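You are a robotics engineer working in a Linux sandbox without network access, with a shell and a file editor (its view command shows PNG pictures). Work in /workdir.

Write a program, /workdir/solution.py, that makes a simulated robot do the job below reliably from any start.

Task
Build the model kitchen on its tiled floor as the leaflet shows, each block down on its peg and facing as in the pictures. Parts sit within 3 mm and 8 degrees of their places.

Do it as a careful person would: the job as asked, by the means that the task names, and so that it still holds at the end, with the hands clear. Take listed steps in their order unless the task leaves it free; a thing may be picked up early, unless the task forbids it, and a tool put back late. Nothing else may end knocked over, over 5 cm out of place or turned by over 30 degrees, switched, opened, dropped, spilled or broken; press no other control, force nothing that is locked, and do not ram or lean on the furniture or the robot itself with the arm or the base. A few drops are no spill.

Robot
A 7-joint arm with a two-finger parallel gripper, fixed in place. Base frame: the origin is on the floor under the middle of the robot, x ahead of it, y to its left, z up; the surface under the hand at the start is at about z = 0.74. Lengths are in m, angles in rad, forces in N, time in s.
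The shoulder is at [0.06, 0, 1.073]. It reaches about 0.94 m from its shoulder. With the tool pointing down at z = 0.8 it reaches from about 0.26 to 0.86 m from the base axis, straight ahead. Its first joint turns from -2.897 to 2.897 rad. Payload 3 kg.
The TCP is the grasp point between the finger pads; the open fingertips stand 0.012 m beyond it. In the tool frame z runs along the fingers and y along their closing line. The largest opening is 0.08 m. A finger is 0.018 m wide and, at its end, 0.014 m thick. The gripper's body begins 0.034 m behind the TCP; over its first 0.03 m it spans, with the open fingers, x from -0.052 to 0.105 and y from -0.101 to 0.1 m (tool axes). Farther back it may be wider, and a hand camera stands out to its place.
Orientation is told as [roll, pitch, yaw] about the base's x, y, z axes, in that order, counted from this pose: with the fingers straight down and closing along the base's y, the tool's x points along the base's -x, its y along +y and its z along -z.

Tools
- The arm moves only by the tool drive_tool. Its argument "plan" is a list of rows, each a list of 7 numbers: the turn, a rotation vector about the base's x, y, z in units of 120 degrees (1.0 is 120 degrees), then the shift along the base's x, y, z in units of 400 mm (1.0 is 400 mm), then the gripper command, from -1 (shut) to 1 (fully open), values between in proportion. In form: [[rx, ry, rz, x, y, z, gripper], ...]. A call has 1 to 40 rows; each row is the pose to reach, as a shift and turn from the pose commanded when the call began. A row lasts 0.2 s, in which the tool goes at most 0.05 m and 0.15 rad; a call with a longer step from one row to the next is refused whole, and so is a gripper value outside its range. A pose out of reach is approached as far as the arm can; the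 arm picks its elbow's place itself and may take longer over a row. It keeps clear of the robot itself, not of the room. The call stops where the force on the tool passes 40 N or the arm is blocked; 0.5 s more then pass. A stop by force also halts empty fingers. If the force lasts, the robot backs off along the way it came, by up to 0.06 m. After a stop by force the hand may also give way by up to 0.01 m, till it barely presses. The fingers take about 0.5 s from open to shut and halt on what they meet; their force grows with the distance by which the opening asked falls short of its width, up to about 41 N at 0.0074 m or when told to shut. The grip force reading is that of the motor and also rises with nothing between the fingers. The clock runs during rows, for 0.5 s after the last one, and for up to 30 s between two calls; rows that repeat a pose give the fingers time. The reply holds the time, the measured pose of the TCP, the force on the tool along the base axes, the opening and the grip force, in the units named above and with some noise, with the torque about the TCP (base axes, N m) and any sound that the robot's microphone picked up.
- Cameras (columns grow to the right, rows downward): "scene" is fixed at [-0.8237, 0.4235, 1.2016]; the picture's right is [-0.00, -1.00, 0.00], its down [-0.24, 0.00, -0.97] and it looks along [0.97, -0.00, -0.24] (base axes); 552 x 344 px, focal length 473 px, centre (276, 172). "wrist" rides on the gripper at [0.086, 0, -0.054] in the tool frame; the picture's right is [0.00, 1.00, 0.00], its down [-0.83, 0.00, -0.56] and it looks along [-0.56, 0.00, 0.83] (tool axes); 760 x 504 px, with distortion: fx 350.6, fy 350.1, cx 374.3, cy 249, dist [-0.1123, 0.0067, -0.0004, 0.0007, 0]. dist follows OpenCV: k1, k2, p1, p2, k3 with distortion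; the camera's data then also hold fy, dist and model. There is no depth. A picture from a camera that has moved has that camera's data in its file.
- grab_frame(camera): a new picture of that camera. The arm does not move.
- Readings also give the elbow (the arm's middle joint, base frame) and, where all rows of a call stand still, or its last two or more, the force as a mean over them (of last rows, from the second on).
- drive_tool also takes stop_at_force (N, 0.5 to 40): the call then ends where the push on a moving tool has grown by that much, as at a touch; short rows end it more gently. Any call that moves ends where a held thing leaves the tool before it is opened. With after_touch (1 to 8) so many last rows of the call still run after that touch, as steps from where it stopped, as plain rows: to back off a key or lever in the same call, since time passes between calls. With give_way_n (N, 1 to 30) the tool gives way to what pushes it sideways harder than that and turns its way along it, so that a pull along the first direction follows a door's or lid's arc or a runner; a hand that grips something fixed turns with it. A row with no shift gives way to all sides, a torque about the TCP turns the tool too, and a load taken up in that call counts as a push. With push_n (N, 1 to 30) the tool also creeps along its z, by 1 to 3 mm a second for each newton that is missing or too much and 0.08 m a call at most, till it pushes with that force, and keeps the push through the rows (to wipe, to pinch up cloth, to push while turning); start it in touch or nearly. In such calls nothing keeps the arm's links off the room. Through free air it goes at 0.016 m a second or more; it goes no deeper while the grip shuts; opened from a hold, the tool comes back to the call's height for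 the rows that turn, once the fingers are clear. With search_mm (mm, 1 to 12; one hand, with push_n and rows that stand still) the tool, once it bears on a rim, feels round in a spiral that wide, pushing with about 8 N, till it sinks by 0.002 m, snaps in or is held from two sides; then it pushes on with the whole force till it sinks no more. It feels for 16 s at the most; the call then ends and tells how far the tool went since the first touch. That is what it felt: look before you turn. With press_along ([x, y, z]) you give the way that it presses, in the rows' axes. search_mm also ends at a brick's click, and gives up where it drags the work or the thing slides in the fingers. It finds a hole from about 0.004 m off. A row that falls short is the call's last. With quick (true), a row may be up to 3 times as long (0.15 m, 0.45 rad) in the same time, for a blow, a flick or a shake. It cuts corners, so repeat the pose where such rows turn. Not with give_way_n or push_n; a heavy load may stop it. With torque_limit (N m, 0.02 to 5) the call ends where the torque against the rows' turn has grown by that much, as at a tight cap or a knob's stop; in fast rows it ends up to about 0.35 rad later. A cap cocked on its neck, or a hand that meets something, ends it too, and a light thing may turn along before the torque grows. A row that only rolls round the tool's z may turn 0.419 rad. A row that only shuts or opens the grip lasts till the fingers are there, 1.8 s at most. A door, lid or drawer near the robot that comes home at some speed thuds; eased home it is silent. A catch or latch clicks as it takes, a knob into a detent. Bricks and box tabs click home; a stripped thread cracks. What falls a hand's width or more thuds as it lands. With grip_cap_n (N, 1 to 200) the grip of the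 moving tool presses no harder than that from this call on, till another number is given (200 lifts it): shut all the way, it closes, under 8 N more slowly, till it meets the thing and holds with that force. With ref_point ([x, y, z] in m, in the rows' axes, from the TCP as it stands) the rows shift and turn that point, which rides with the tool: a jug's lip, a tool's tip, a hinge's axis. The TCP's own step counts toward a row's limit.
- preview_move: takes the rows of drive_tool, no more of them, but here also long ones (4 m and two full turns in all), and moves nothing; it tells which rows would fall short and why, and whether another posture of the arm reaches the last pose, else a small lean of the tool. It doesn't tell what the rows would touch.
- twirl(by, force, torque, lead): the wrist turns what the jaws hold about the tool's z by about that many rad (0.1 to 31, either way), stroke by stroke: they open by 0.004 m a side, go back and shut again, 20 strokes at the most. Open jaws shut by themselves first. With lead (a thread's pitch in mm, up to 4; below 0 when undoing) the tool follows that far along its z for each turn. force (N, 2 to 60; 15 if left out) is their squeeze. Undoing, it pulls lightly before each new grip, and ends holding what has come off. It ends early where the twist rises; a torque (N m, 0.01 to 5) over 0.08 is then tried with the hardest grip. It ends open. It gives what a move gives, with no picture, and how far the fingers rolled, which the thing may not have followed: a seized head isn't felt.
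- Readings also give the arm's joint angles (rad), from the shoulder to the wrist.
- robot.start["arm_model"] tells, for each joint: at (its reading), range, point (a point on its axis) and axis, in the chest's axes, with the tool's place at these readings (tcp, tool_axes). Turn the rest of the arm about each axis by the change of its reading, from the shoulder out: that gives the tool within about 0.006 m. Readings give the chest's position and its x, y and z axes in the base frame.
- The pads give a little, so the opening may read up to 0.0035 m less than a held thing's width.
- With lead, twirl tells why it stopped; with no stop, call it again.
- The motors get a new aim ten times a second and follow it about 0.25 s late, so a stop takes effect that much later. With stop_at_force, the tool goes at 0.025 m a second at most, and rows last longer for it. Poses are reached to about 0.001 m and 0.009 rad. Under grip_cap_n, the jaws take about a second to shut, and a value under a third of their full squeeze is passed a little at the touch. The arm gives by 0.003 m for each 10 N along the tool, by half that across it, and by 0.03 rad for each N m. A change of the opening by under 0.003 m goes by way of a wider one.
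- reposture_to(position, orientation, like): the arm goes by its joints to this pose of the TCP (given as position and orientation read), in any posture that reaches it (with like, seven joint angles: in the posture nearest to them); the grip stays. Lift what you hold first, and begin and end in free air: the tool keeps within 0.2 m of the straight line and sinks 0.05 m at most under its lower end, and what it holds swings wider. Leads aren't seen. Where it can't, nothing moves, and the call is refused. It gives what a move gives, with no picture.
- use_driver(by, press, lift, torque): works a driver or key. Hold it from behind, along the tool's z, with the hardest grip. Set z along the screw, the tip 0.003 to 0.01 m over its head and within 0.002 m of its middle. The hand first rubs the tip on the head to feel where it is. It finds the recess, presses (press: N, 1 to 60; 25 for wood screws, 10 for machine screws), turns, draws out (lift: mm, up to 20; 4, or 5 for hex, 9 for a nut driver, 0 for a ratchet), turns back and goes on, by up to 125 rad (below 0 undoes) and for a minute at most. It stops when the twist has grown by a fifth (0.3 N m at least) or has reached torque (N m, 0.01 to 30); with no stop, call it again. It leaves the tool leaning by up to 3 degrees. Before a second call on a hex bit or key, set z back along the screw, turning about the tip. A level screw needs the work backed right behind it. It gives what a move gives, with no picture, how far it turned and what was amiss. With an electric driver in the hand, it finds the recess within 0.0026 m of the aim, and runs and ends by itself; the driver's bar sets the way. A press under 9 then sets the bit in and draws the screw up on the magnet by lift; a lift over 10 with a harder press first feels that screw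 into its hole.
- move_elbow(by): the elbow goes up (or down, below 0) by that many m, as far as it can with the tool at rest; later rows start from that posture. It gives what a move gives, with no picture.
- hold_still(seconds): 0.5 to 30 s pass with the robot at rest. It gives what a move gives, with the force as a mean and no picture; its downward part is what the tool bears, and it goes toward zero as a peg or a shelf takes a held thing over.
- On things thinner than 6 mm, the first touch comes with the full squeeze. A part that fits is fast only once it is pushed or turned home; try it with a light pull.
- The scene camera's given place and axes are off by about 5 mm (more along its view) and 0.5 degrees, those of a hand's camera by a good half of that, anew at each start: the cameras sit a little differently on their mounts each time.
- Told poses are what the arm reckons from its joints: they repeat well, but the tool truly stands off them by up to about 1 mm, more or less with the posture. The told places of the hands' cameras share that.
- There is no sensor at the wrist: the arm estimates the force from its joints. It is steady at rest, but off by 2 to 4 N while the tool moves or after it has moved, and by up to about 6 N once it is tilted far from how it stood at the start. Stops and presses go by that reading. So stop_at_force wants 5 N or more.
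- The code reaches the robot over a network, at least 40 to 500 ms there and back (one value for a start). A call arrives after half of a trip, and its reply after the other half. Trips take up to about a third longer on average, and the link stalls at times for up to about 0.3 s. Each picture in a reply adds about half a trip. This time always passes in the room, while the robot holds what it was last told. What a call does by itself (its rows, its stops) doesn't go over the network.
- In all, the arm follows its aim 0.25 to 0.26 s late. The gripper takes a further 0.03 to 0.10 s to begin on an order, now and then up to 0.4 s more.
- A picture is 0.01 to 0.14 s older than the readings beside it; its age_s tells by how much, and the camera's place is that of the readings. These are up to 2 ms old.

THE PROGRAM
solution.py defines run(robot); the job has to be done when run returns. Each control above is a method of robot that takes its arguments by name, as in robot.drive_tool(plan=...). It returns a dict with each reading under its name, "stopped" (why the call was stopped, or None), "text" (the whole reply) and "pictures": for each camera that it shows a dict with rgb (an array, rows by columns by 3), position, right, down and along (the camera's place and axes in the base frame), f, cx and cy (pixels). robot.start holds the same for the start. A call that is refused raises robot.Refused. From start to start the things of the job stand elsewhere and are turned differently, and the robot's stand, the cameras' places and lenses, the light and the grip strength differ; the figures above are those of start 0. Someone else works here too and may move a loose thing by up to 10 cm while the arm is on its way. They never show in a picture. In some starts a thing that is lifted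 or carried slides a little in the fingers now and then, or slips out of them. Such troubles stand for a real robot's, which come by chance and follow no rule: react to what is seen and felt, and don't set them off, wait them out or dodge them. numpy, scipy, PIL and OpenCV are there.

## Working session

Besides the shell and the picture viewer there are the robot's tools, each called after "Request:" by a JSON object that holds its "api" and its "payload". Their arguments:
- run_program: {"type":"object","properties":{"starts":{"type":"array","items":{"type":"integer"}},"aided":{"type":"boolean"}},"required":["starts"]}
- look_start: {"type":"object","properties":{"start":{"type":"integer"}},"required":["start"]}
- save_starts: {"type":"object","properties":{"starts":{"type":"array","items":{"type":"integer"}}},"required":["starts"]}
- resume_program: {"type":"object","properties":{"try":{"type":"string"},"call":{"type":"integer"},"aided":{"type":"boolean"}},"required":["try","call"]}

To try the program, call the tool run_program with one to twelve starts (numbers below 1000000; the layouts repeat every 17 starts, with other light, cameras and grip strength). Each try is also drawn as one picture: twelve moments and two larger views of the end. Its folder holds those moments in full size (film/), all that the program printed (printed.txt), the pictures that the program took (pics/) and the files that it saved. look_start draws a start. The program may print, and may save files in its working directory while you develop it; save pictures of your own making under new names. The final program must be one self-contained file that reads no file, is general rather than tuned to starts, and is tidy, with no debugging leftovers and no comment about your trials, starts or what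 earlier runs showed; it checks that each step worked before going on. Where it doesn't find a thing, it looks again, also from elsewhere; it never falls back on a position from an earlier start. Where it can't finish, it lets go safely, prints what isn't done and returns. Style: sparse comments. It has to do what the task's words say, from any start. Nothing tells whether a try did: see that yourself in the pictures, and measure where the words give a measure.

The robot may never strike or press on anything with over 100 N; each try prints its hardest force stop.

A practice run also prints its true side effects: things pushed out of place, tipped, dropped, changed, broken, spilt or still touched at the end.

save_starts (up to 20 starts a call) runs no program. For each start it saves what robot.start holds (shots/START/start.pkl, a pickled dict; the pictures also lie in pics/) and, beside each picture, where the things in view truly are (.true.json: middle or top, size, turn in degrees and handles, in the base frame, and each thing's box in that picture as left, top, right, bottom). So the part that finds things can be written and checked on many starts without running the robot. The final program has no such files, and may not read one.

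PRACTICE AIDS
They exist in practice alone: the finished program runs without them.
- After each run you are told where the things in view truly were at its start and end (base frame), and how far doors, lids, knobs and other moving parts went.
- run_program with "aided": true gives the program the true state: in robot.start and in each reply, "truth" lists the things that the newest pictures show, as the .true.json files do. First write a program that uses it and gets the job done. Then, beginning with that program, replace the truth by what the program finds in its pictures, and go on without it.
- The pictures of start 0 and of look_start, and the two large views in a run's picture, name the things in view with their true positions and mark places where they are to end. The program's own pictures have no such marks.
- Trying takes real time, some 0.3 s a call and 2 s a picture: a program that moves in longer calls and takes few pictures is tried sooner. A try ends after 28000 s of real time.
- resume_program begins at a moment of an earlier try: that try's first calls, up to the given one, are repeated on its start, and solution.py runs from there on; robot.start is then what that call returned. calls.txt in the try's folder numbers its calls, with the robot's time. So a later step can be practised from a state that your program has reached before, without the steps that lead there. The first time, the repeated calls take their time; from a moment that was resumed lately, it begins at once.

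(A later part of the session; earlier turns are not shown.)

```bash
cd /workdir && cat src/60_job.py dev/logger.py dev/plan.py dev/ed.py dev/build.sh dev/lib.py
```

```text
# ---------------------------------------------------------------- the job

HOVER, ABOVE_PEG = 0.018, 0.009
IN_HAND = np.array([0.003, 0.0005, 0.003, 0.004, 0.06, 0.004])


class Builder:
    """`held` is the block in the hand, and `hold` its pose in the tool's frame."""

    def __init__(self, robot):
        self.arm, self.scene = Arm(robot), Scene()
        self.scout, self.planner = Scout(self.arm, self.scene), Planner(self.arm, self.scene)
        self.held, self.hold, self.grasp = None, None, None

    def build(self):
        self.scout.find_bench()
        mishaps = 0
        for _ in range(250):
            try:
                if self.held:
                    self.set_down()
                elif self.scout.amiss:
                    self.scout.recover()
                elif self.scene.open_slots():
                    self.advance(self.scene.open_slots()[0])
                elif self.scout.check_kitchen():
                    return
            except Mishap as mishap:
                print(f"Trying again: {mishap}.")
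                mishaps += 1
                if mishaps > 25:
                    break
                self.back_off()
        raise Unfinished("too much went wrong")

    def advance(self, slot):
        """Inspects a block or moves one, whichever is next needed to fill the slot."""
        scene, planner = self.scene, self.planner
        if not any(part.kind is slot.kind for part in scene.loose()):
            if self.scout.surveys > 5:
                raise Unfinished(f"the {slot.kind.name} was not found")
            return self.scout.update(self.scout.survey(), *WHOLE_BENCH)
        move = planner.rescue()
        for part in sorted((part for part in scene.loose() if part.kind is slot.kind), key=lambda part: distance(part.T, scene.place(slot))):
            if not move and not part.inspected:
                return self.scout.inspect(part)
            if not move and part.rivals and part.inspections < 2:
                move = planner.aside(part, part.boxes.grown(0.03))
            move = move or planner.towards(part, slot)
        if not move:
            raise Unfinished(f"no way was found to bring the {slot.kind.name} to its place")
        if not move.part.inspected:
            return self.scout.inspect(move.part)
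        self.take(move.part, move.grasp)
        self.put(move.goal, move.slot)

    def travel(self, target, opening):
        if not self.arm.travel(target, self.scene.obstacles(), opening):
            self.planner.failures.append(target)
            self.check_grip()
            raise Mishap("the arm did not get where it was sent")

    def opening(self, tool, width, obstacles, most):
        """As wide an opening round a block as the things beside it allow."""
        poses = backed(tool, np.array([0, 0.02, 0.04])[:, None])
        openings = np.minimum(width + np.arange(2 * FINGER_TRAVEL, most + MM, 0.002), WIDEST)
        gaps = np.array([fingers(opening).clearance(poses, obstacles).min() for opening in openings])
        return openings[np.flatnonzero(gaps >= np.minimum(gaps[0] - 0.0003, (openings - width) / 2))[-1]]

    def take(self, part, grasp):
        arm, scene = self.arm, self.scene
        planned, widest = skewed(part.T, part.skew) @ grasp.pose, grasp.width + 2 * skew_allowance(part.skew)
        opening = self.opening(planned, widest, scene.obstacles(part), 0.012 if grasp.by_peg else 0.022)
        self.travel(backed(planned, STAND_OFF), opening)
        view = arm.look()
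        self.scout.track(part, view)
        self.scout.watch(view, part.centre)
        tool = skewed(part.T, part.skew) @ grasp.pose
        if distance(tool, planned) > 0.006 or angle_between(tool, planned) > 0.12:
            raise Mishap(f"the {part.kind.name} lies otherwise than it seemed")
        ground = fingers(opening).clearance(tool[None], scene.bench.fixtures())[0]
        tool = shifted(tool, (0.003 if grasp.by_peg else np.clip(0.0012 - ground, 0, 0.002)) * UP)
        arm.follow([backed(tool, STAND_OFF - 0.005)])
        if not (arm.creep(backed(tool, 0.004), 0.004) and arm.creep(tool, 0.002)) or grasp.by_peg and not arm.touch(0.007):
            self.planner.failures.append(tool)
            arm.follow([backed(arm.T, STAND_OFF)], 0.01)
            self.scout.lose(part, "could not be reached")
        arm.set_grip(0.0)
        if not grasp.width - 0.004 < arm.width < widest + 0.002:
            arm.set_grip(opening)
            arm.follow([backed(arm.T, STAND_OFF)], 0.01)
            self.scout.lose(part, "was not gripped")
        scene.parts.remove(part)
        part.moves, part.views = part.moves + 1, []
        self.held, self.hold, self.grasp = part, inverse(grasp.pose), grasp
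        arm.follow([shifted(arm.T, (0.012 if grasp.by_peg else 0.025) * UP)], 0.008)
        self.check_hold(loose=bool(part.skew))

    def check_grip(self):
        arm, part = self.arm, self.held
        if part and arm.width < self.grasp.width - 0.0055:
            self.held, arm.load = None, Boxes()
            self.scout.amiss.append(apply(arm.T, self.hold[:3, 3]))
            raise Mishap(f"the {part.kind.name} slipped out of the fingers")

    def check_hold(self, loose=False):
        """Measures how the block sits in the fingers. Returns the picture."""
        self.check_grip()
        arm, outline, view = self.arm, self.held.kind.outline, self.arm.look()
        views, play = [view.within(view.told @ inverse(arm.camera))], SNUG if loose else IN_HAND

        def refined(T):
            T = fit(outline, T, views, reaches=(12, 8, 5, 3, 2), play=play)
            return agreement(outline, T, views)[0], T

        share, T = refined(self.hold)
        if share < 0.55:
            steps = grid((-0.012, -0.006, 0, 0.006, 0.012), [0], (-0.006, 0, 0.006, 0.012), [0], (-0.4, -0.2, 0, 0.2, 0.4), [0]).reshape(-1, 6)
            other = max((refined(twisted(self.hold, step, np.zeros(3))) for step in steps), key=lambda pair: pair[0])
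            share, T = other if other[0] > share + 0.1 else (share, T)
        self.hold, self.share = T, share
        arm.load = self.held.kind.boxes.moved(T)
        return view

    def hover_pose(self, goal):
        """A tool pose a little above the goal, and aside from it where that gives more room."""
        shape, obstacles, tool = self.arm.shape(), self.scene.obstacles(), goal @ inverse(self.hold)
        offsets = grid((-12, -6, -3, 0, 3, 6, 12), (-24, -12, 0, 12, 24), [0]).reshape(-1, 3) * MM @ goal[:3, :3].T

        def gaps(shifts, cap):
            return shape.clearance(shifted(tool, shifts.reshape(-1, 3)), obstacles, cap).reshape(len(offsets), -1).min(1)

        coming = gaps(offsets[:, None] + np.outer((HOVER, 0.04, 0.08, 0.14), UP), 0.01)
        sliding = gaps(offsets[:, None] * np.array([0.35, 0.7, 1])[:, None] + ABOVE_PEG * UP, 0.003)
        return shifted(tool, offsets[np.argmax(coming + 3 * sliding - 0.15 * np.linalg.norm(offsets, axis=1))] + HOVER * UP)

    def put(self, goal, slot):
        arm, scene, part = self.arm, self.scene, self.held
        for attempt in range(4):
            if attempt:
                arm.follow([shifted(arm.T, ABOVE_PEG * UP), self.hover_pose(goal)], 0.005)
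            else:
                self.travel(self.hover_pose(goal), 0.0)
            view = self.check_hold()
            self.scout.watch(view, goal[:3, 3], arm.load.moved(arm.T))
            if slot:
                places = self.scout.locate(slot, view, arm.load.moved(arm.T)) @ part.kind.likenesses
                goal = min(places, key=lambda T: angle_between(T, goal))
            if self.lower(goal, feel=slot is not None and attempt > 1):
                return self.release(goal, slot)
            self.check_grip()
            if not slot:
                scene.unknown += part.kind.body.moved(goal).grown(0.01)
                self.scout.amiss.append(goal[:3, 3])
                break
        self.planner.failures.append(goal @ self.grasp.pose)
        raise Mishap(f"the {part.kind.name} did not go down")

    def lower(self, goal, feel):
        """Lowers the block until it bears; True if it is down where it should be."""
        arm, tool = self.arm, goal @ inverse(self.hold)
        above = shifted(tool, ABOVE_PEG * UP)
        aside = (apply(arm.T, self.hold[:3, 3]) - goal[:3, 3]) * (1, 1, 0)
        if not (arm.creep(shifted(above, aside), 0.003) and arm.creep(above, 0.003)):
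            return False
        arm.settle(above, apply(self.hold, -self.held.kind.half * UP))
        for _ in range(3):
            before = arm.T[2, 3]
            touched = arm.touch(before - tool[2, 3] + 0.005)
            if not touched or arm.T[2, 3] < tool[2, 3] + 0.0012 or arm.T[2, 3] > before - 0.0004:
                break
        if feel and arm.T[2, 3] > tool[2, 3] + 0.0025:
            arm.feel_for_hole()
        self.check_grip()
        return arm.T[2, 3] < tool[2, 3] + 0.0025

    def release(self, goal, slot):
        arm, scene, part = self.arm, self.scene, self.held
        part.T, part.inspected = goal, not part.rivals
        arm.set_grip(self.opening(arm.T, arm.width, scene.obstacles(), 0.012))
        self.held, arm.load = None, Boxes()
        scene.parts.append(part)
        arm.follow([backed(arm.T, 0.01), backed(arm.T, STAND_OFF)], 0.012)
        view = arm.look()
        if slot is None:
            return self.scout.track(part, view)
        scene.parts.remove(part)
        T, share, off = self.scout.misfit(part, slot, view)
        scene.parts.append(part)
        if share < 0.3:
            self.scout.lose(part, "did not stay in its place")
        if off > 0.004:
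            part.T = T
            raise Mishap(f"the {part.kind.name} does not sit right")
        part.T, part.slot = scene.place(slot), slot

    def set_down(self):
        """Puts the block in the hand on any free place."""
        arm, part = self.arm, self.held
        self.check_hold()
        part.T = arm.T @ self.hold
        grasps = np.rec.array([(inverse(self.hold), self.grasp.width, self.grasp.contact, False)], GRASP)
        move = self.planner.shifting(part, grasps, np.zeros(1), self.scene.kitchen())
        if not np.isfinite(move.cost):
            grasps.pose[0] = self.grasp.pose
            move = self.planner.shifting(part, grasps, np.zeros(1), self.scene.kitchen())
        if not np.isfinite(move.cost):
            raise Unfinished(f"no free place was found for the {part.kind.name}")
        self.put(move.goal, None)

    def back_off(self):
        self.arm.creep(shifted(self.arm.T, 0.03 * UP), 0.005)

    def leave(self):
        """Lets go of what is still held, where it bears on something, and takes the hand clear."""
        arm = self.arm
        if self.held:
            arm.touch(0.3)
            arm.set_grip(min(arm.width + 0.012, WIDEST))
            arm.follow([backed(arm.T, STAND_OFF)], 0.012)
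        self.scout.keep_high(BENCH_HEIGHT + 0.06)


def run(robot):
    builder = Builder(robot)
    try:
        builder.build()
        print("The kitchen is built.")
    except (Unfinished, Mishap, robot.Refused) as reason:
        print(f"Stopped: {reason}. Not in place: {', '.join(slot.kind.name for slot in builder.scene.open_slots())}.")
    builder.leave()


import pickle, time, traceback
class Logged:
    def __init__(self, robot):
        self._r, self._n, self._f, self.pics = robot, 0, open('log.txt', 'w', buffering=1), 0
        self.start, self.Refused, self.t = robot.start, robot.Refused, 0
    def note(self, *a): print('#', *a, file=self._f)
    def __getattr__(self, name):
        def call(**k):
            r = getattr(self._r, name)(**k); self._n += 1; self.t = r.get('t', self.t)
            o = {a: b for a, b in k.items() if a not in ('plan', 'camera')}
            if name == 'grab_frame': self.pics += 1; print(' ', self._n, 'pic', self.pics, file=self._f)
            elif 'position' in r:
                print(' ', self._n, f"t={r['t']:.0f} cpu={time.process_time():.0f} n={len(k.get('plan', ()))}", o or '', r['position'], 'w', r['width'], 'F', r['contact_force'], 'q', *[f'{q:.1f}' for q in r['joint angles']], str(r['stopped'] or '')[:75], str(r.get('sound') or r.get('sounds') or ''), file=self._f)
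            return r
        return call
def _fmt(x, B):
    if isinstance(x, Part): return f'<{x.kind.name} {_fmt(x.T, B)} riv{len(x.rivals)}>'
    if isinstance(x, (Slot,)): return 'slot'
    if isinstance(x, Move): return f'Move({x.cost:.1f} {_fmt(x.part, B)} -> {_fmt(x.goal, B)} {"SLOT" if x.slot else "aside"})'
    if isinstance(x, np.record): return f'grasp(w{x.width*1000:.0f} c{x.contact:.2f} at{np.round(x.pose[:3,3]*1000)} z{np.round(x.pose[:3,2],2)} x{np.round(x.pose[:3,0],1)})'
    if isinstance(x, np.ndarray) and x.shape == (4, 4):
        L = inverse(B.scene.bench.floor) @ x if B.scene.bench else x
        return f'({L[0,3]*1000:.1f},{L[1,3]*1000:.1f},{L[2,3]*1000:.1f} y{math.degrees(heading(L)):.1f} t{math.degrees(math.acos(np.clip(L[2,2],-1,1))):.1f})'
    if isinstance(x, tuple): return ' '.join(_fmt(y, B) for y in x)
    if isinstance(x, (float, np.floating)): return f'{x:.4f}'
    if isinstance(x, (View, list, Boxes)): return ''
    return str(x)
_run, _Builder = run, Builder
def run(robot):
    global Builder
    R = Logged(robot); B = _Builder(R); Builder = lambda robot: B; states = []
    if 'RESUME' in globals(): RESUME(B)
    def trace(obj, name, before=False, extra=None, only=None):
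        f = getattr(obj, name)
        def g(*a, **k):
            if before: R.note(name, _fmt(a, B))
            try: r = f(*a, **k)
            except (Mishap, Unfinished) as e:
                if not getattr(e, 'told', 0): R.note('!!', name, e); e.told = 1
                raise
            if not before and (not only or only(r)): R.note(name, _fmt(a, B), '=>', _fmt(r, B), extra(*a) if extra else '')
            return r
        setattr(obj, name, g)
    def state():
        return dict(call=R._n, pic=R.pics, T=B.arm.T, width=B.arm.width, hold=B.hold, held=B.held and B.held.kind.name, floor=B.scene.bench and B.scene.bench.floor,
                    parts=[(p.kind.name, p.T, p.slot and B.scene.slots.index(p.slot), p.ways, p.inspected) for p in B.scene.parts])
    look = B.arm.look
    def look2():
        v = look(); states.append(state()); v.number = R.pics
        d = (v.told @ inverse(B.arm.camera))[:3, 3] - B.arm.T[:3, 3]
        if B.scene.bench and np.abs(d).max() > 0.0005: R.note('creep', np.round(d * 1000, 1))
        return v
    B.arm.look = look2
    def holdinfo(*a):
        D = B.hold @ B.grasp.pose
        return f'share {B.share:.2f} d {np.round((B.hold[:3,3]-inverse(B.grasp.pose)[:3,3])*1000,1)} rot {np.round(np.degrees(turn_vector(D[:3,:3])),1)}'
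    for n in ('take', 'put', 'set_down'): trace(B, n, True)
    for n in ('inspect', 'recover', 'check_kitchen'): trace(B.scout, n, True)
    trace(B, 'check_hold', extra=holdinfo); trace(B, 'lower', extra=lambda goal, *a: _fmt(B.arm.T @ B.hold, B)); trace(B, 'travel', only=lambda r: 0)
    trace(B.scout, 'update', extra=lambda *a: 'missing ' + str([k.name for k in B.scene.missing()]) + '\n# ' + '\n# '.join(_fmt(p, B) for p in B.scene.loose()))
    trace(B.scout, 'track'); trace(B.scout, 'locate'); trace(B.scout, 'misfit'); trace(B.scout, 'watch', only=lambda r: 0); trace(B.arm, 'route', only=lambda r: r is None)
    G = globals()
    for n in ('refit', 'find_small'):
        def w(f=G[n], n=n):
            def g(*a, **k):
                r = f(*a, **k)
                if not len(B.scene.unknown) or n == 'find_small': R.note('   ', n, _fmt(r, B))
                return r
            return g
        G[n] = w()
    o = G['orient']
    def o2(part, views, others, close):
        o(part, views, others, close)
        if close: R.note('    orient', part.kind.name, np.round(sorted([-x for x, Q in part.ways])[:5], 1))
    G['orient'] = o2
    ag = G['agreement']; last = [None]
    def ag2(*a, **k):
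        last[0] = ag(*a, **k); return last[0]
    G['agreement'] = ag2
    trace(B.scout, 'absent', extra=lambda p, *a: f'{last[0][0]:.2f} {last[0][1]/len(p.kind.outline.points):.2f}', only=lambda r: r or last[0][0] < .45 and last[0][1] > 30)
    loc = B.scout.locate
    def loc2(*a):
        r = loc(*a); R.note('    locate share', np.round(last[0], 2)); return r
    B.scout.locate = loc2
    try: _run(R)
    except Exception:
        R.note(traceback.format_exc()); print(traceback.format_exc()[-900:])
    finally:
        print(f't={R.t:.0f} cpu={time.process_time():.0f} pics={R.pics} open={len(B.scene.open_slots())}')
        b = B.scene.bench
        pickle.dump(dict(states=states, mount=B.arm.mount, camera=B.arm.camera, grey=B.arm.grey, offset=B.arm.offset,
                         bench=b and {k: (v.poses, v.halves) if isinstance(v, Boxes) else v for k, v in vars(b).items()}), open('log.pkl', 'wb'))
exec(open('dev/det.py').read().split("if __name__")[0])
def scene_of(s):
    b,V=bench_of(s); sc=Scene(); sc.bench=b
    sc.parts=[Part(KINDS[n],T) for n,T in pickle.load(open(f'/tmp/ori{s}.pkl','rb'))]
    class R: start=pickle.load(open(f'/workdir/shots/{s%17}/start.pkl','rb'))
    for p in sc.parts:
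        if p.kind is SCALE or p.kind is CUPBOARD or (p.kind is TAP and s not in (30,33,20,32)):
            p.T=pose(turn_z(heading(p.T)),p.centre) if p.T[2,2]<.9 else p.T
        if p.kind is SCALE: p.T=pose(turn_z(heading(p.T)),(*p.centre[:2],b.level(p.centre[None])[0]+p.kind.half[2]))
        p.T=refit(p,nearest_views(V,p.centre,5),sc.occluders(p),b)[0]
    return sc,Arm(R)
def desc(sc,m):
    t0=m.part.T@m.grasp.pose; t1=m.goal@m.grasp.pose; f=apply(inverse(sc.bench.floor),m.goal[:3,3])*1000
    return f"{m.part.kind.name[:3]}{'' if m.slot else '>(%d,%d)'%tuple(f[:2])}{'P' if m.grasp.by_peg else ''}{'SKEW' if m.part.skew else ''}:{m.cost:.1f}/{math.degrees(math.acos(min(1,-t0[2,2]))):.0f}/{math.degrees(math.acos(min(1,-t1[2,2]))):.0f}"
if __name__=='__main__':
  for s in map(int,sys.argv[1:]):
    sc,arm=scene_of(s); P=Planner(arm,sc); t0=time.time(); o=[]; safe=set()
    for it in range(36):
        if not sc.open_slots(): break
        slot=sc.open_slots()[0]; m=None
        m=P.rescue()
        if m: o.append('!')
        if not m:
            for p in sorted([p for p in sc.loose() if p.kind is slot.kind],key=lambda p:distance(p.T,sc.place(slot))-p.moves):
                m=P.towards(p,slot)
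                if m: break
        if not m:
            g=grasps_of(p.kind); o.append(f'STUCK {slot.kind.name} r={np.linalg.norm((p.centre-arm.chain.shoulder)[:2]):.3f} {p.T[2]} {P.costs(p.kind,p.T[None],g,sc.obstacles(p),False).min()} {P.takings(p).min()}'); break
        o.append(desc(sc,m)) if (not m.slot or m.cost>3) else None
        G=m.grasp.pose; obs=sc.obstacles(m.part)
        m.part.T=skewed(m.part.T,m.part.skew); a=backed(m.part.T@G,STAND_OFF)
        if arm.route(arm.T,a,hand(m.grasp.width+.006),sc.obstacles()) is None: o.append('NOROUTE1')
        if arm.route(shifted(m.part.T@G,.03*UP),shifted(m.goal@G,.018*UP),hand(m.grasp.width)+m.part.kind.boxes.moved(inverse(G)),obs) is None: o.append('NOROUTE2')
        arm.T=backed(m.goal@G,STAND_OFF)
        m.part.T,m.part.slot=(m.goal if m.slot else laid_flat(m.part.kind,m.goal,sc.bench)),m.slot; m.part.moves+=1
    print(s,f'{time.time()-t0:.0f}s',' '.join(o),flush=True)
def sub(p,a,b,n=1):
    s=open(p).read(); assert a in s,(p,a); open(p,'w').write(s.replace(a,b) if n==0 else s.replace(a,b,n))
def span(p,a,b=None):
    s=open(p).read(); i=s.index(a); return s[i:s.index(b,i)] if b else s[i:]
def rep(p,a,b,new): sub(p,span(p,a,b),new)
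import glob
HEAD,PARTS,VIEW,BENCH,KINDS,FIND,CHAIN,ARM,PLAN,SCOUT,JOB=sorted(glob.glob('/workdir/src/*.py'))
#!/bin/bash
cd /workdir; cat src/*.py $1 > solution.py; python3 -m py_compile solution.py
import os
os.environ['OMP_NUM_THREADS']=os.environ['OPENBLAS_NUM_THREADS']='1'
import glob, json, pickle, sys, time
for _f in sorted(glob.glob('/workdir/src/*.py')):
    exec(compile(open(_f).read(), _f, 'exec'), globals())
np.set_printoptions(precision=4, suppress=True, linewidth=170)
def load_pic(png):
    d = json.load(open(png[:-4] + '.json')); d['rgb'] = cv2.imread(png)[:, :, ::-1].copy(); return d
def run_pics(run): return [load_pic(f) for f in sorted(glob.glob(f'/workdir/runs/{run}/pics/*wrist.png'))]
def truth(s): return json.load(open(f'/workdir/shots/{s%17}/pics/000_scene.true.json'))['things']
def sheet(ims, w):
    ims = list(ims)
    while len(ims) % w: ims.append(np.zeros_like(ims[0]))
    return np.vstack([np.hstack(ims[i:i + w]) for i in range(0, len(ims), w)])
def save(im, name='a'): cv2.imwrite(f'/workdir/pics/{name}.png', im[:, :, ::-1] if im.ndim == 3 else im)
def rectify(view, T, xr, yr, res):
    U, V = np.meshgrid(np.arange(xr[0], xr[1], res), np.arange(yr[1], yr[0], -res))
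    uv = view.project(apply(T, np.stack([U, V, 0 * U], -1))).astype(np.float32)
    return cv2.remap(view.rgb, uv, None, cv2.INTER_CUBIC)
def zoom(view, p, half, n=300, pts=None):
    c = view.project(np.array(p)); s = n / (2 * half * 350 / np.linalg.norm(p - view.eye))
    M = np.array([[-s, 0, n / 2 + s * c[0]], [0, -s, n / 2 + s * c[1]]])
    im = cv2.warpAffine(view.rgb, M, (n, n), flags=cv2.INTER_CUBIC)
    if pts is not None and len(pts):
        for q in view.project(pts) @ M[:, :2].T + M[:, 2]: cv2.circle(im, (int(q[0] + .5), int(q[1] + .5)), 1, (255, 0, 0), -1)
    return im
def mount_of(x): return pose(turn(x[:3]), x[3:6])

CAMERA = pose(Rotation.from_matrix([[0, -0.8265, -0.5629], [1, 0, 0], [0, -0.5629, 0.8265]]).as_matrix(), (0.0864, 0, -0.0545))
def blind(w=.08): return fingers(w).moved(inverse(CAMERA))

def survey(s):
    d = glob.glob(f'/workdir/runs/01[12]_start{s}')[-1 if s != 18 else 0]
    if s == 18: d = '/workdir/runs/012_start18'
    log = pickle.load(open(d + '/log.pkl', 'rb'))
    log['views'] = [View(p, log['mount'], blind()) for p in run_pics(d.split('/')[-1])][-18:]
    return log
NAMES={'wide':'wide drawer','hob':'hob','splashback':'splashback','cooker':'hood','low':'low drawer','double':'oven','coffee':'coffee machine','top':'cupboard','larder':'larder','fridge':'fridge','island':'island unit'}
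def kind_of(t):
    n=t['name'].split(); return NAMES.get(n[1] if n[0]=='tall' else n[0])
```

```bash
cd /workdir && dev/build.sh dev/logger.py && wc -l solution.py
```

```text
2064 solution.py
```

Request:
{"api": "run_program", "payload": {"starts": [0,5], "aided": true}}

```text
start 0: the program ran to its end; ended at 2567 s after 970 calls; force stops 0; side effects: none; picture: runs/013_start0/film.png
truly, at the start (base frame, m): model floor middle [0.437, 0.338, 0.76], turned -45.0 degrees; wide drawer block middle [0.128, 0.647, 0.779], turned 165.0 degrees; hob worktop block middle [0.169, 0.429, 0.757], turned -75.0 degrees; splashback block middle [0.413, 0.72, 0.76], turned -111.0 degrees; cooker hood block middle [0.257, 0.742, 0.775], turned -52.0 degrees; low drawer block middle [0.346, 0.228, 0.765], turned -149.0 degrees; double oven block middle [0.334, 0.784, 0.778], turned 89.0 degrees; top cupboard block middle [0.194, 0.725, 0.772], turned -27.0 degrees; tall larder block middle [0.639, 0.094, 0.823], turned -76.0 degrees; low drawer block middle [0.24, 0.489, 0.769], turned -178.0 degrees; coffee machine block middle [0.319, 0.506, 0.788], turned 33.0 degrees; top cupboard block middle [0.442, 0.561, 0.772], turned -171.0 degrees; tall larder block middle [0.713, 0.059, 0.823], turned 73.0 degrees; tall fridge block middle [0.626, -0.019, 0.823], turned -149.0 degrees; island unit block middle [0.762, -0.005, 0.774], turned -45.0 degrees; island unit block middle [0.866, 0.232, 0.773], turned 122.0 degrees
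truly, at the end (base frame, m): model floor middle [0.437, 0.338, 0.76], turned -45.0 degrees; wide drawer block middle [0.496, 0.367, 0.794], turned -45.0 degrees; hob worktop block middle [0.496, 0.367, 0.825], turned -44.0 degrees; splashback block middle [0.504, 0.376, 0.847], turned -44.0 degrees; cooker hood block middle [0.501, 0.374, 0.886], turned -44.0 degrees; low drawer block middle [0.455, 0.408, 0.784], turned -45.0 degrees; double oven block middle [0.455, 0.408, 0.836], turned -45.0 degrees; top cupboard block middle [0.536, 0.327, 0.89], turned -45.0 degrees; tall larder block middle [0.397, 0.465, 0.838], turned -45.0 degrees; low drawer block middle [0.536, 0.327, 0.784], turned -45.0 degrees; coffee machine block middle [0.536, 0.327, 0.836], turned -45.0 degrees; top cupboard block middle [0.456, 0.408, 0.89], turned -45.0 degrees; tall larder block middle [0.564, 0.298, 0.838], turned -45.0 degrees; tall fridge block middle [0.427, 0.437, 0.838], turned -45.0 degrees; island unit block middle [0.416, 0.288, 0.793], turned -45.0 degrees; island unit block middle [0.38, 0.324, 0.793], turned -45.0 degrees
Trying again: the fridge does not sit right.
Trying again: the tap is not where it was.
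Trying again: the scale is not where it was.
Trying again: the scale is not where it was.
Trying again: the scale is not where it was.
Trying again: the scale is not where it was.
Trying again: the scale is not where it was.
Trying again: the scale is not where it was.
Trying again: the scale is not where it was.
Trying again: the scale is not where it was.
Trying again: the scale is not where it was.
Trying again: the scale is not where it was.
Trying again: the scale is not where it was.
Trying again: the scale is not where it was.
Trying again: the scale is not where it was.
Trying again: the scale is not where it was.
Trying again: the scale is not where it was.
Trying again: the scale is not where it was.
Trying again: the scale is not where it was.
Trying again: the scale is not where it was.
Trying again: the scale is not where it was.
Trying again: the scale is not where it was.
Trying again: the scale is not where it was.
Trying again: the scale is not where it was.
Trying again: the scale is not where it was.
Trying again: the scale is not where it was.
Stopped: too much went wrong. Not in place: scale.
t=2566 cpu=261 pics=330 open=1

start 5: the program ran to its end; ended at 1396 s after 547 calls; force stops 0; side effects: none; picture: runs/013_start5/film.png
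truly, at the start (base frame, m): model floor middle [0.402, 0.373, 0.76], turned -45.0 degrees; wide drawer block middle [0.186, 0.663, 0.779], turned 134.0 degrees; hob worktop block middle [0.088, 0.641, 0.758], turned -148.0 degrees; splashback block middle [0.349, 0.74, 0.76], turned -32.0 degrees; cooker hood block middle [0.317, 0.554, 0.775], turned -10.0 degrees; low drawer block middle [0.084, 0.548, 0.769], turned 43.0 degrees; double oven block middle [0.168, 0.523, 0.788], turned -32.0 degrees; top cupboard block middle [0.028, 0.59, 0.772], turned 146.0 degrees; tall larder block middle [0.788, 0.315, 0.813], turned -29.0 degrees; low drawer block middle [0.114, 0.758, 0.765], turned 69.0 degrees; coffee machine block middle [0.222, 0.806, 0.788], turned 79.0 degrees; top cupboard block middle [0.415, 0.686, 0.768], turned -143.0 degrees; tall larder block middle [0.763, 0.19, 0.823], turned -22.0 degrees; tall fridge block middle [0.612, 0.027, 0.823], turned 87.0 degrees; island unit block middle [0.597, 0.204, 0.778], turned 120.0 degrees; island unit block middle [0.755, 0.373, 0.768], turned -142.0 degrees
truly, at the end (base frame, m): model floor middle [0.402, 0.373, 0.76], turned -45.0 degrees; wide drawer block middle [0.186, 0.663, 0.779], turned 134.0 degrees; hob worktop block middle [0.088, 0.641, 0.758], turned -148.0 degrees; splashback block middle [0.349, 0.74, 0.76], turned -32.0 degrees; cooker hood block middle [0.317, 0.554, 0.775], turned -10.0 degrees; low drawer block middle [0.084, 0.548, 0.769], turned 43.0 degrees; double oven block middle [0.168, 0.523, 0.788], turned -32.0 degrees; top cupboard block middle [0.028, 0.59, 0.772], turned 146.0 degrees; tall larder block middle [0.788, 0.315, 0.813], turned -29.0 degrees; low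 drawer block middle [0.114, 0.758, 0.765], turned 69.0 degrees; coffee machine block middle [0.222, 0.806, 0.788], turned 79.0 degrees; top cupboard block middle [0.415, 0.686, 0.768], turned -143.0 degrees; tall larder block middle [0.763, 0.19, 0.823], turned -22.0 degrees; tall fridge block middle [0.612, 0.027, 0.823], turned 87.0 degrees; island unit block middle [0.597, 0.204, 0.778], turned 120.0 degrees; island unit block middle [0.755, 0.373, 0.768], turned -142.0 degrees
Trying again: the scale is not where it was.
Trying again: the scale is not where it was.
Trying again: the scale is not where it was.
Trying again: the scale is not where it was.
Trying again: the scale is not where it was.
Trying again: the scale is not where it was.
Trying again: the scale is not where it was.
Trying again: the scale is not where it was.
Trying again: the scale is not where it was.
Trying again: the scale is not where it was.
Trying again: the scale is not where it was.
Trying again: the scale is not where it was.
Trying again: the scale is not where it was.
Trying again: the scale is not where it was.
Trying again: the scale is not where it was.
Trying again: the scale is not where it was.
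Trying again: the scale is not where it was.
Trying again: the scale is not where it was.
Trying again: the scale is not where it was.
Trying again: the scale is not where it was.
Trying again: the scale is not where it was.
Trying again: the scale is not where it was.
Trying again: the scale is not where it was.
Trying again: the scale is not where it was.
Trying again: the scale is not where it was.
Trying again: the scale is not where it was.
Stopped: too much went wrong. Not in place: wide drawer, low drawer, low drawer, hob, splashback, hood, oven, coffee machine, cupboard, cupboard, fridge, larder, larder, island unit, island unit, island unit, island top, tap, scale.
t=1396 cpu=232 pics=227 open=19
```

View /workdir/runs/013_start0/film.png

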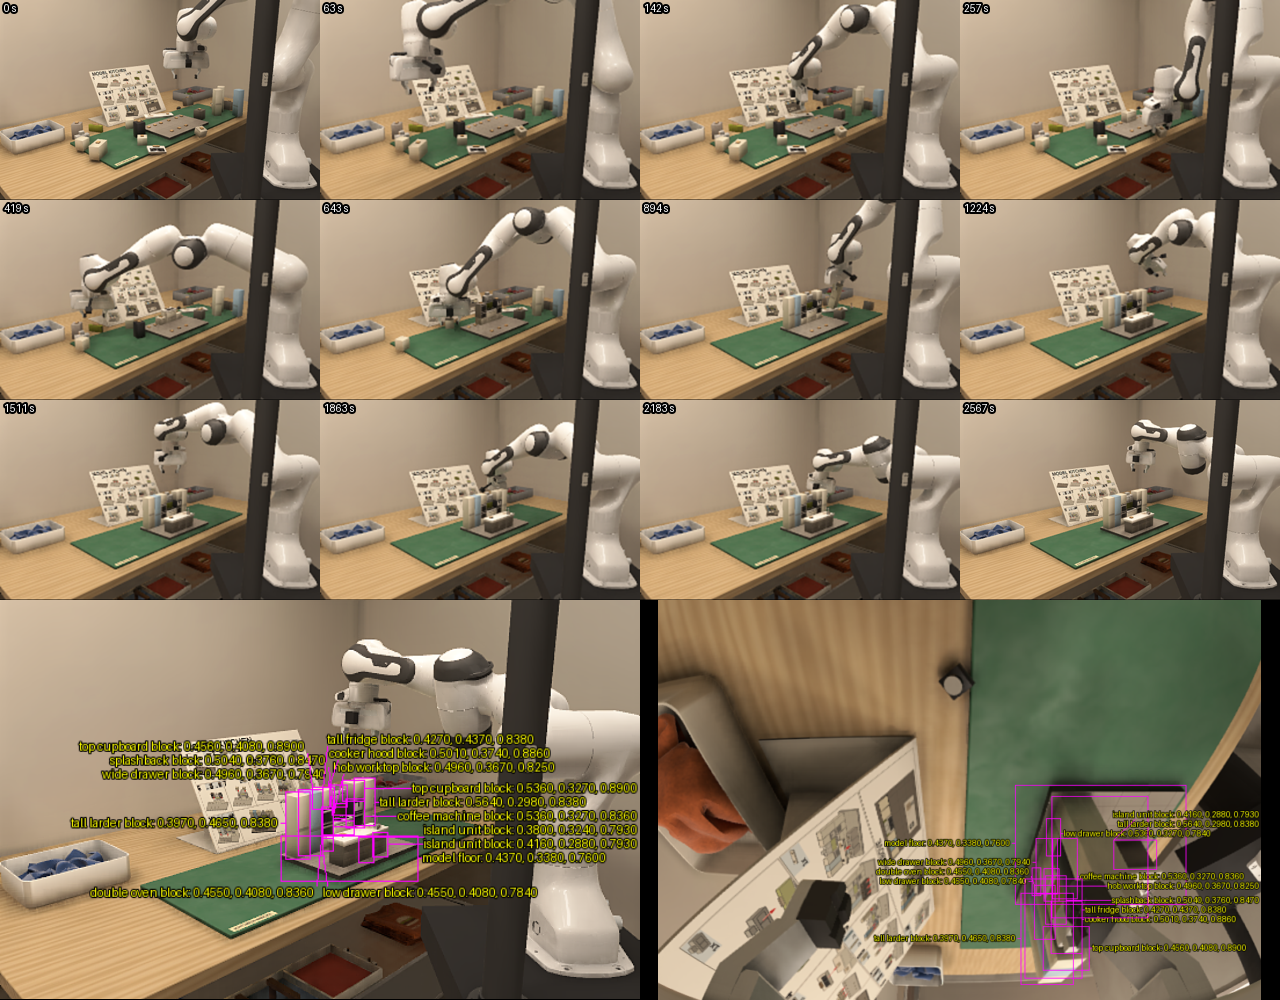

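```bash
cd /workdir; grep '^#' runs/013_start0/log.txt | cut -c1-190 | head -150
```

```text
# creep [ 0.7 -0.2  0.1]
#     find_small 0.7080 <scale (421.2,69.9,-2.5 y-153.0 t97.8) riv4>
#     find_small 1.0194 <scale (277.6,215.8,-13.3 y-130.0 t93.6) riv4>
#     find_small 0.8275 <scale (-355.5,-105.8,-0.4 y-3.6 t173.8) riv4>
#     find_small 0.8139 <scale (-406.0,-105.2,-0.3 y-89.7 t169.7) riv4>
#     find_small 1.2230 <tap (412.6,67.3,-9.0 y-25.5 t1.5) riv23>
#     find_small 0.9846 <tap (-367.3,-104.3,-6.5 y-159.5 t101.5) riv23>
#     find_small 1.0281 <tap (-408.9,-105.2,-7.6 y-14.9 t103.9) riv23>
#     find_small 0.7111 <tap (-203.4,440.3,-18.9 y-96.2 t2.2) riv23>
# update  -0.7200 -0.2400 0.7800 0.4200 => None missing []
# <fridge (386.1,-119.0,58.4 y-104.2 t0.1) riv0>
# <larder (315.0,-30.0,59.3 y-31.0 t0.2) riv0>
# <wide drawer (-437.6,-0.4,10.8 y-150.6 t0.2) riv0>
# <larder (392.9,-1.9,59.1 y118.0 t0.1) riv0>
# <island top (67.9,181.0,-9.2 y148.7 t0.6) riv0>
# <low drawer (13.4,-141.8,-3.6 y-103.4 t17.1) riv2>
# <coffee machine (-202.3,34.6,20.4 y78.0 t0.2) riv0>
# <cupboard (-154.1,160.9,7.3 y-125.1 t0.3) riv4>
# <island unit (378.6,227.5,5.9 y167.0 t14.1) riv1>
# <splashback (-287.5,253.0,-7.8 y-66.1 t0.4) riv0>
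# <island unit (191.4,-2.9,10.5 y-170.4 t0.6) riv0>
# <low drawer (-246.2,-33.3,1.7 y-133.0 t0.2) riv3>
# <cupboard (-445.3,101.7,6.9 y-162.2 t0.3) riv8>
# <oven (-388.5,243.1,10.1 y134.6 t0.4) riv1>
# <hob (-253.6,-124.8,-11.2 y-29.5 t14.0) riv0>
# <hood (-413.5,158.8,3.3 y-6.7 t0.9) riv0>
# <island unit (472.1,-12.2,5.9 y-0.1 t13.7) riv1>
# <scale (277.6,215.8,-13.3 y-130.0 t93.6) riv4>
# <tap (412.6,67.3,-9.0 y-25.5 t1.5) riv23>
# inspect <island top (67.9,181.0,-9.2 y148.7 t0.6) riv0>
#     refit (68.0,180.2,-9.6 y148.7 t0.1) 0.8830
# track <island top (68.0,180.2,-9.6 y148.7 t0.1) riv0>  => None 
#     orient island top [ -0.  170.5 170.5 187.5]
# take <island top (68.0,180.1,-9.6 y148.5 t0.3) riv0> grasp(w54 c0.42 at[-7.  0. 10.] z[ 0.  0. -1.] x[-1.  0. -0.])
#     refit (67.5,180.8,-9.2 y148.7 t0.1) 0.9114
#     refit (68.0,180.4,-9.4 y148.7 t0.1) 0.8581
# track <island top (68.0,180.4,-9.4 y148.7 t0.1) riv0>  => None 
# check_hold  =>  share 0.81 d [-0.4  0.5 -0.3] rot [-0.   0.2 -0.2]
# put (289.7,110.7,-9.5 y150.0 t0.0) None
# check_hold  =>  share 0.83 d [-0.3  0.5 -0.5] rot [ 0.   0.1 -0.2]
# lower (289.7,110.7,-9.5 y150.0 t0.0) => True (289.9,111.2,-9.0 y150.3 t0.1)
#     refit (290.5,111.0,-9.4 y150.2 t0.0) 0.9347
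# track <island top (290.5,111.0,-9.4 y150.2 t0.0) riv0>  => None 
# inspect <wide drawer (-437.6,-0.4,10.8 y-150.6 t0.2) riv0>
#     refit (-436.5,-1.2,10.7 y-150.7 t0.0) 0.7376
# track <wide drawer (-436.5,-1.2,10.7 y-150.7 t0.0) riv0>  => None 
#     orient wide drawer [ -0.   42.7 105.7 107.3]
# take <wide drawer (-436.4,-1.3,10.6 y-150.6 t0.3) riv0> grasp(w40 c1.00 at[0. 0. 3.] z[ 0.  0. -1.] x[ 1. -0.  0.])
#     refit (-437.0,0.0,10.9 y-150.4 t0.1) 0.9054
#     refit (-437.2,-0.1,11.2 y-150.5 t0.1) 0.7118
# track <wide drawer (-437.2,-0.1,11.2 y-150.5 t0.1) riv0>  => None 
# check_hold  =>  share 0.83 d [-0.5  0.3 -0.8] rot [ 0.1 -0.4  0. ]
# put (20.5,62.0,26.0 y0.0 t0.0) slot
# creep [-0.1  0.2 -0.6]
# check_hold  =>  share 0.58 d [-0.5  0.5 -0.8] rot [ 0.1 -0.4 -0. ]
# locate slot   => (20.3,61.5,26.3 y0.0 t0.1) 
#     locate share [  0.8 231.5]
# lower (20.3,61.5,26.3 y0.0 t0.1) => True (20.1,61.6,26.3 y0.0 t0.2)
# locate slot   => (20.3,61.4,26.3 y0.0 t0.1) 
#     locate share [  0.77 306.5 ]
# misfit <wide drawer (20.3,61.5,26.3 y0.0 t0.1) riv0> slot  => (19.9,61.9,25.8 y0.0 t0.2) 0.5263 0.0010 
# inspect <low drawer (13.4,-141.8,-3.6 y-103.4 t17.1) riv2>
#     refit (12.8,-140.9,-3.4 y-104.1 t17.9) 0.8077
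# track <low drawer (12.8,-140.9,-3.4 y-104.1 t17.9) riv2>  => None 
#     orient low drawer [-0.   9.5 13.6 13.7 74.2]
# take <low drawer (12.8,-140.9,-3.4 y-104.0 t17.9) riv0> grasp(w40 c0.95 at[-3.  0. 11.] z[ 0.26  0.   -0.97] x[-1.   0.  -0.3])
#     refit (13.6,-142.7,-4.2 y-104.0 t16.9) 0.7844
#     refit (13.5,-141.9,-2.9 y-103.9 t17.8) 0.7355
# track <low drawer (13.5,-141.9,-2.9 y-103.9 t17.8) riv0>  => None 
# check_hold  =>  share 0.74 d [-1.   0.4  0.2] rot [ 0.1 -0.5 -0.1]
# put (-36.5,62.0,16.5 y0.0 t0.0) slot
# check_hold  =>  share 0.77 d [-0.8  0.4  0.1] rot [ 0.2 -0.1 -0.2]
# locate slot   => (-36.5,62.1,16.8 y0.0 t0.0) 
#     locate share [  0.81 369.5 ]
# lower (-36.5,62.1,16.8 y0.0 t0.0) => True (-36.5,62.3,17.2 y0.1 t0.2)
# creep [ 0.1 -0.1 -0.7]
# locate slot   => (-36.3,62.1,16.7 y-0.0 t0.1) 
#     locate share [  0.82 453.  ]
# misfit <low drawer (-36.5,62.1,16.8 y0.0 t0.0) riv0> slot  => (-35.9,62.1,16.3 y0.2 t0.8) 0.7509 0.0012 
# inspect <low drawer (-246.2,-33.3,1.7 y-133.0 t0.2) riv3>
#     refit (-246.6,-32.4,1.6 y-133.4 t0.0) 0.8127
# track <low drawer (-246.6,-32.4,1.6 y-133.4 t0.0) riv3>  => None 
#     orient low drawer [-0.   8.5  8.6 13.4 81.3]
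#     refit (-245.9,-34.2,1.3 y-132.7 t0.0) 0.8104
#     refit (-246.5,-32.7,1.7 y-133.6 t0.0) 0.7818
# track <low drawer (-246.5,-32.7,1.7 y-133.6 t0.0) riv2>  => None 
#     orient low drawer [ -0.   27.4  32.2  32.9 109.2]
# take <low drawer (-246.5,-32.6,1.7 y-133.6 t0.4) riv0> grasp(w40 c0.97 at[-2.  0. 11.] z[-0.26  0.   -0.97] x[ 1.   0.  -0.3])
#     refit (-246.0,-32.9,1.6 y-133.0 t0.0) 0.8603
#     refit (-246.2,-33.1,1.8 y-132.9 t0.1) 0.7946
# track <low drawer (-246.2,-33.1,1.8 y-132.9 t0.1) riv0>  => None 
# check_hold  =>  share 0.81 d [-0.2  0.4 -0.1] rot [0.2 0.2 0. ]
# put (77.5,62.0,16.5 y0.0 t0.0) slot
# check_hold  =>  share 0.76 d [-0.3  0.4  0.1] rot [ 0.3 -0.1 -0. ]
# locate slot   => (77.4,61.5,17.0 y-0.1 t0.1) 
#     locate share [  0.69 319.  ]
# lower (77.4,61.5,17.0 y-0.1 t0.1) => True (77.0,61.7,17.1 y-0.2 t0.1)
# creep [-0.6  0.3 -0.2]
# locate slot   => (77.2,61.3,16.7 y-0.0 t0.2) 
#     locate share [  0.71 427.  ]
# misfit <low drawer (77.4,61.5,17.0 y-0.1 t0.1) riv0> slot  => (76.6,61.4,16.1 y-0.3 t0.1) 0.7569 0.0010 
# inspect <hob (-253.6,-124.8,-11.2 y-29.5 t14.0) riv0>
#     refit (-254.2,-122.2,-11.7 y-29.7 t16.1) 0.9386
# track <hob (-254.2,-122.2,-11.7 y-29.7 t16.1) riv0>  => None 
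#     orient hob [ -0.  190.  190.7 191. ]
# take <hob (-254.2,-122.3,-11.6 y-29.8 t16.0) riv0> grasp(w40 c0.33 at[-4.  0. 10.] z[ 0.  0. -1.] x[ 1. -0.  0.])
#     refit (-255.4,-121.7,-14.7 y-28.4 t18.8) 0.7897
# track <hob (-255.4,-121.7,-14.7 y-28.4 t18.8) riv0>  => None 
# check_hold  =>  share 0.67 d [ 0.2 -0.6 -0.9] rot [-0.1  2.1  0.2]
# put (20.5,62.0,57.0 y0.0 t0.0) slot
# check_hold  =>  share 0.63 d [ 0.2 -0.6 -0.8] rot [-0.2  2.1  0.2]
# locate slot   => (20.5,61.9,57.0 y0.1 t0.3) 
#     locate share [  0.72 261.5 ]
# lower (20.5,61.9,57.0 y0.1 t0.3) => False (21.0,62.4,62.0 y0.2 t0.4)
# creep [-0.2  0.6 -0.1]
# check_hold  =>  share 0.64 d [ 0.2 -0.6 -0.8] rot [-0.3  2.1  0.3]
# locate slot   => (20.4,61.9,56.9 y-0.0 t0.3) 
#     locate share [  0.72 259.5 ]
# lower (20.4,61.9,56.9 y-0.0 t0.3) => False (20.5,62.4,61.8 y0.1 t0.5)
# check_hold  =>  share 0.64 d [ 0.2 -0.6 -0.8] rot [-0.3  2.1  0.3]
# locate slot   => (20.5,61.9,57.0 y0.1 t0.3) 
#     locate share [  0.73 260.5 ]
# lower (20.5,61.9,57.0 y0.1 t0.3) => True (18.7,63.4,55.7 y0.1 t1.2)
# locate slot   => (20.7,61.9,56.7 y0.3 t0.3) 
#     locate share [  0.72 326.5 ]
# misfit <hob (20.5,61.9,57.0 y0.1 t0.3) riv0> slot  => (21.1,62.8,57.0 y-0.4 t1.5) 0.6445 0.0018 
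# inspect <splashback (-287.5,253.0,-7.8 y-66.1 t0.4) riv0>
#     refit (-286.9,253.7,-8.3 y-66.7 t0.0) 0.7976
# track <splashback (-286.9,253.7,-8.3 y-66.7 t0.0) riv0>  => None 
#     orient splashback [-0.  0. 79. 79.]
# take <splashback (-286.7,254.1,-8.7 y113.6 t0.7) riv0> grasp(w14 c0.88 at[-30.   0.  11.] z[ 0.26  0.   -0.97] x[ 1.  -0.   0.3])
#     refit (-286.9,252.7,-8.1 y113.6 t0.0) 0.7916
#     refit (-287.1,253.0,-7.8 y113.6 t0.0) 0.7840
# track <splashback (-287.1,253.0,-7.8 y113.6 t0.0) riv0>  => None 
# check_hold  =>  share 0.82 d [ 0.1  0.5 -0.8] rot [ 0.  -0.5  0.1]
# put (20.5,75.0,79.0 y-180.0 t0.0) slot
# check_hold  =>  share 0.90 d [ 0.7  0.4 -1. ] rot [ 0.1 -1.   0. ]
# locate slot   => (19.7,76.0,78.7 y0.6 t0.5) 
#     locate share [  0.78 188.  ]
# lower (19.7,76.0,78.7 y-179.4 t0.5) => True (19.4,76.8,79.8 y-179.3 t0.7)
# locate slot   => (20.5,75.4,78.9 y0.4 t0.2) 
#     locate share [  0.82 317.  ]
# misfit <splashback (19.7,76.0,78.7 y-179.4 t0.5) riv0> slot  => (20.1,74.5,78.6 y-179.5 t0.2) 0.8795 0.0012 
# inspect <hood (-413.5,158.8,3.3 y-6.7 t0.9) riv0>
#     refit (-413.5,158.9,2.9 y-6.8 t0.0) 0.6928
# track <hood (-413.5,158.9,2.9 y-6.8 t0.0) riv0>  => None 
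#     orient hood [-0.  17.8 51.9 62.4]
# take <hood (-413.4,158.9,3.0 y-7.2 t1.0) riv0> grasp(w58 c1.00 at[ 0. -0. 10.] z[ 0.  0. -1.] x[ 0. -1. -0.])
#     refit (-413.6,159.1,3.0 y-7.2 t0.0) 0.7303
#     refit (-413.5,159.1,2.9 y-7.0 t0.0) 0.7071
```

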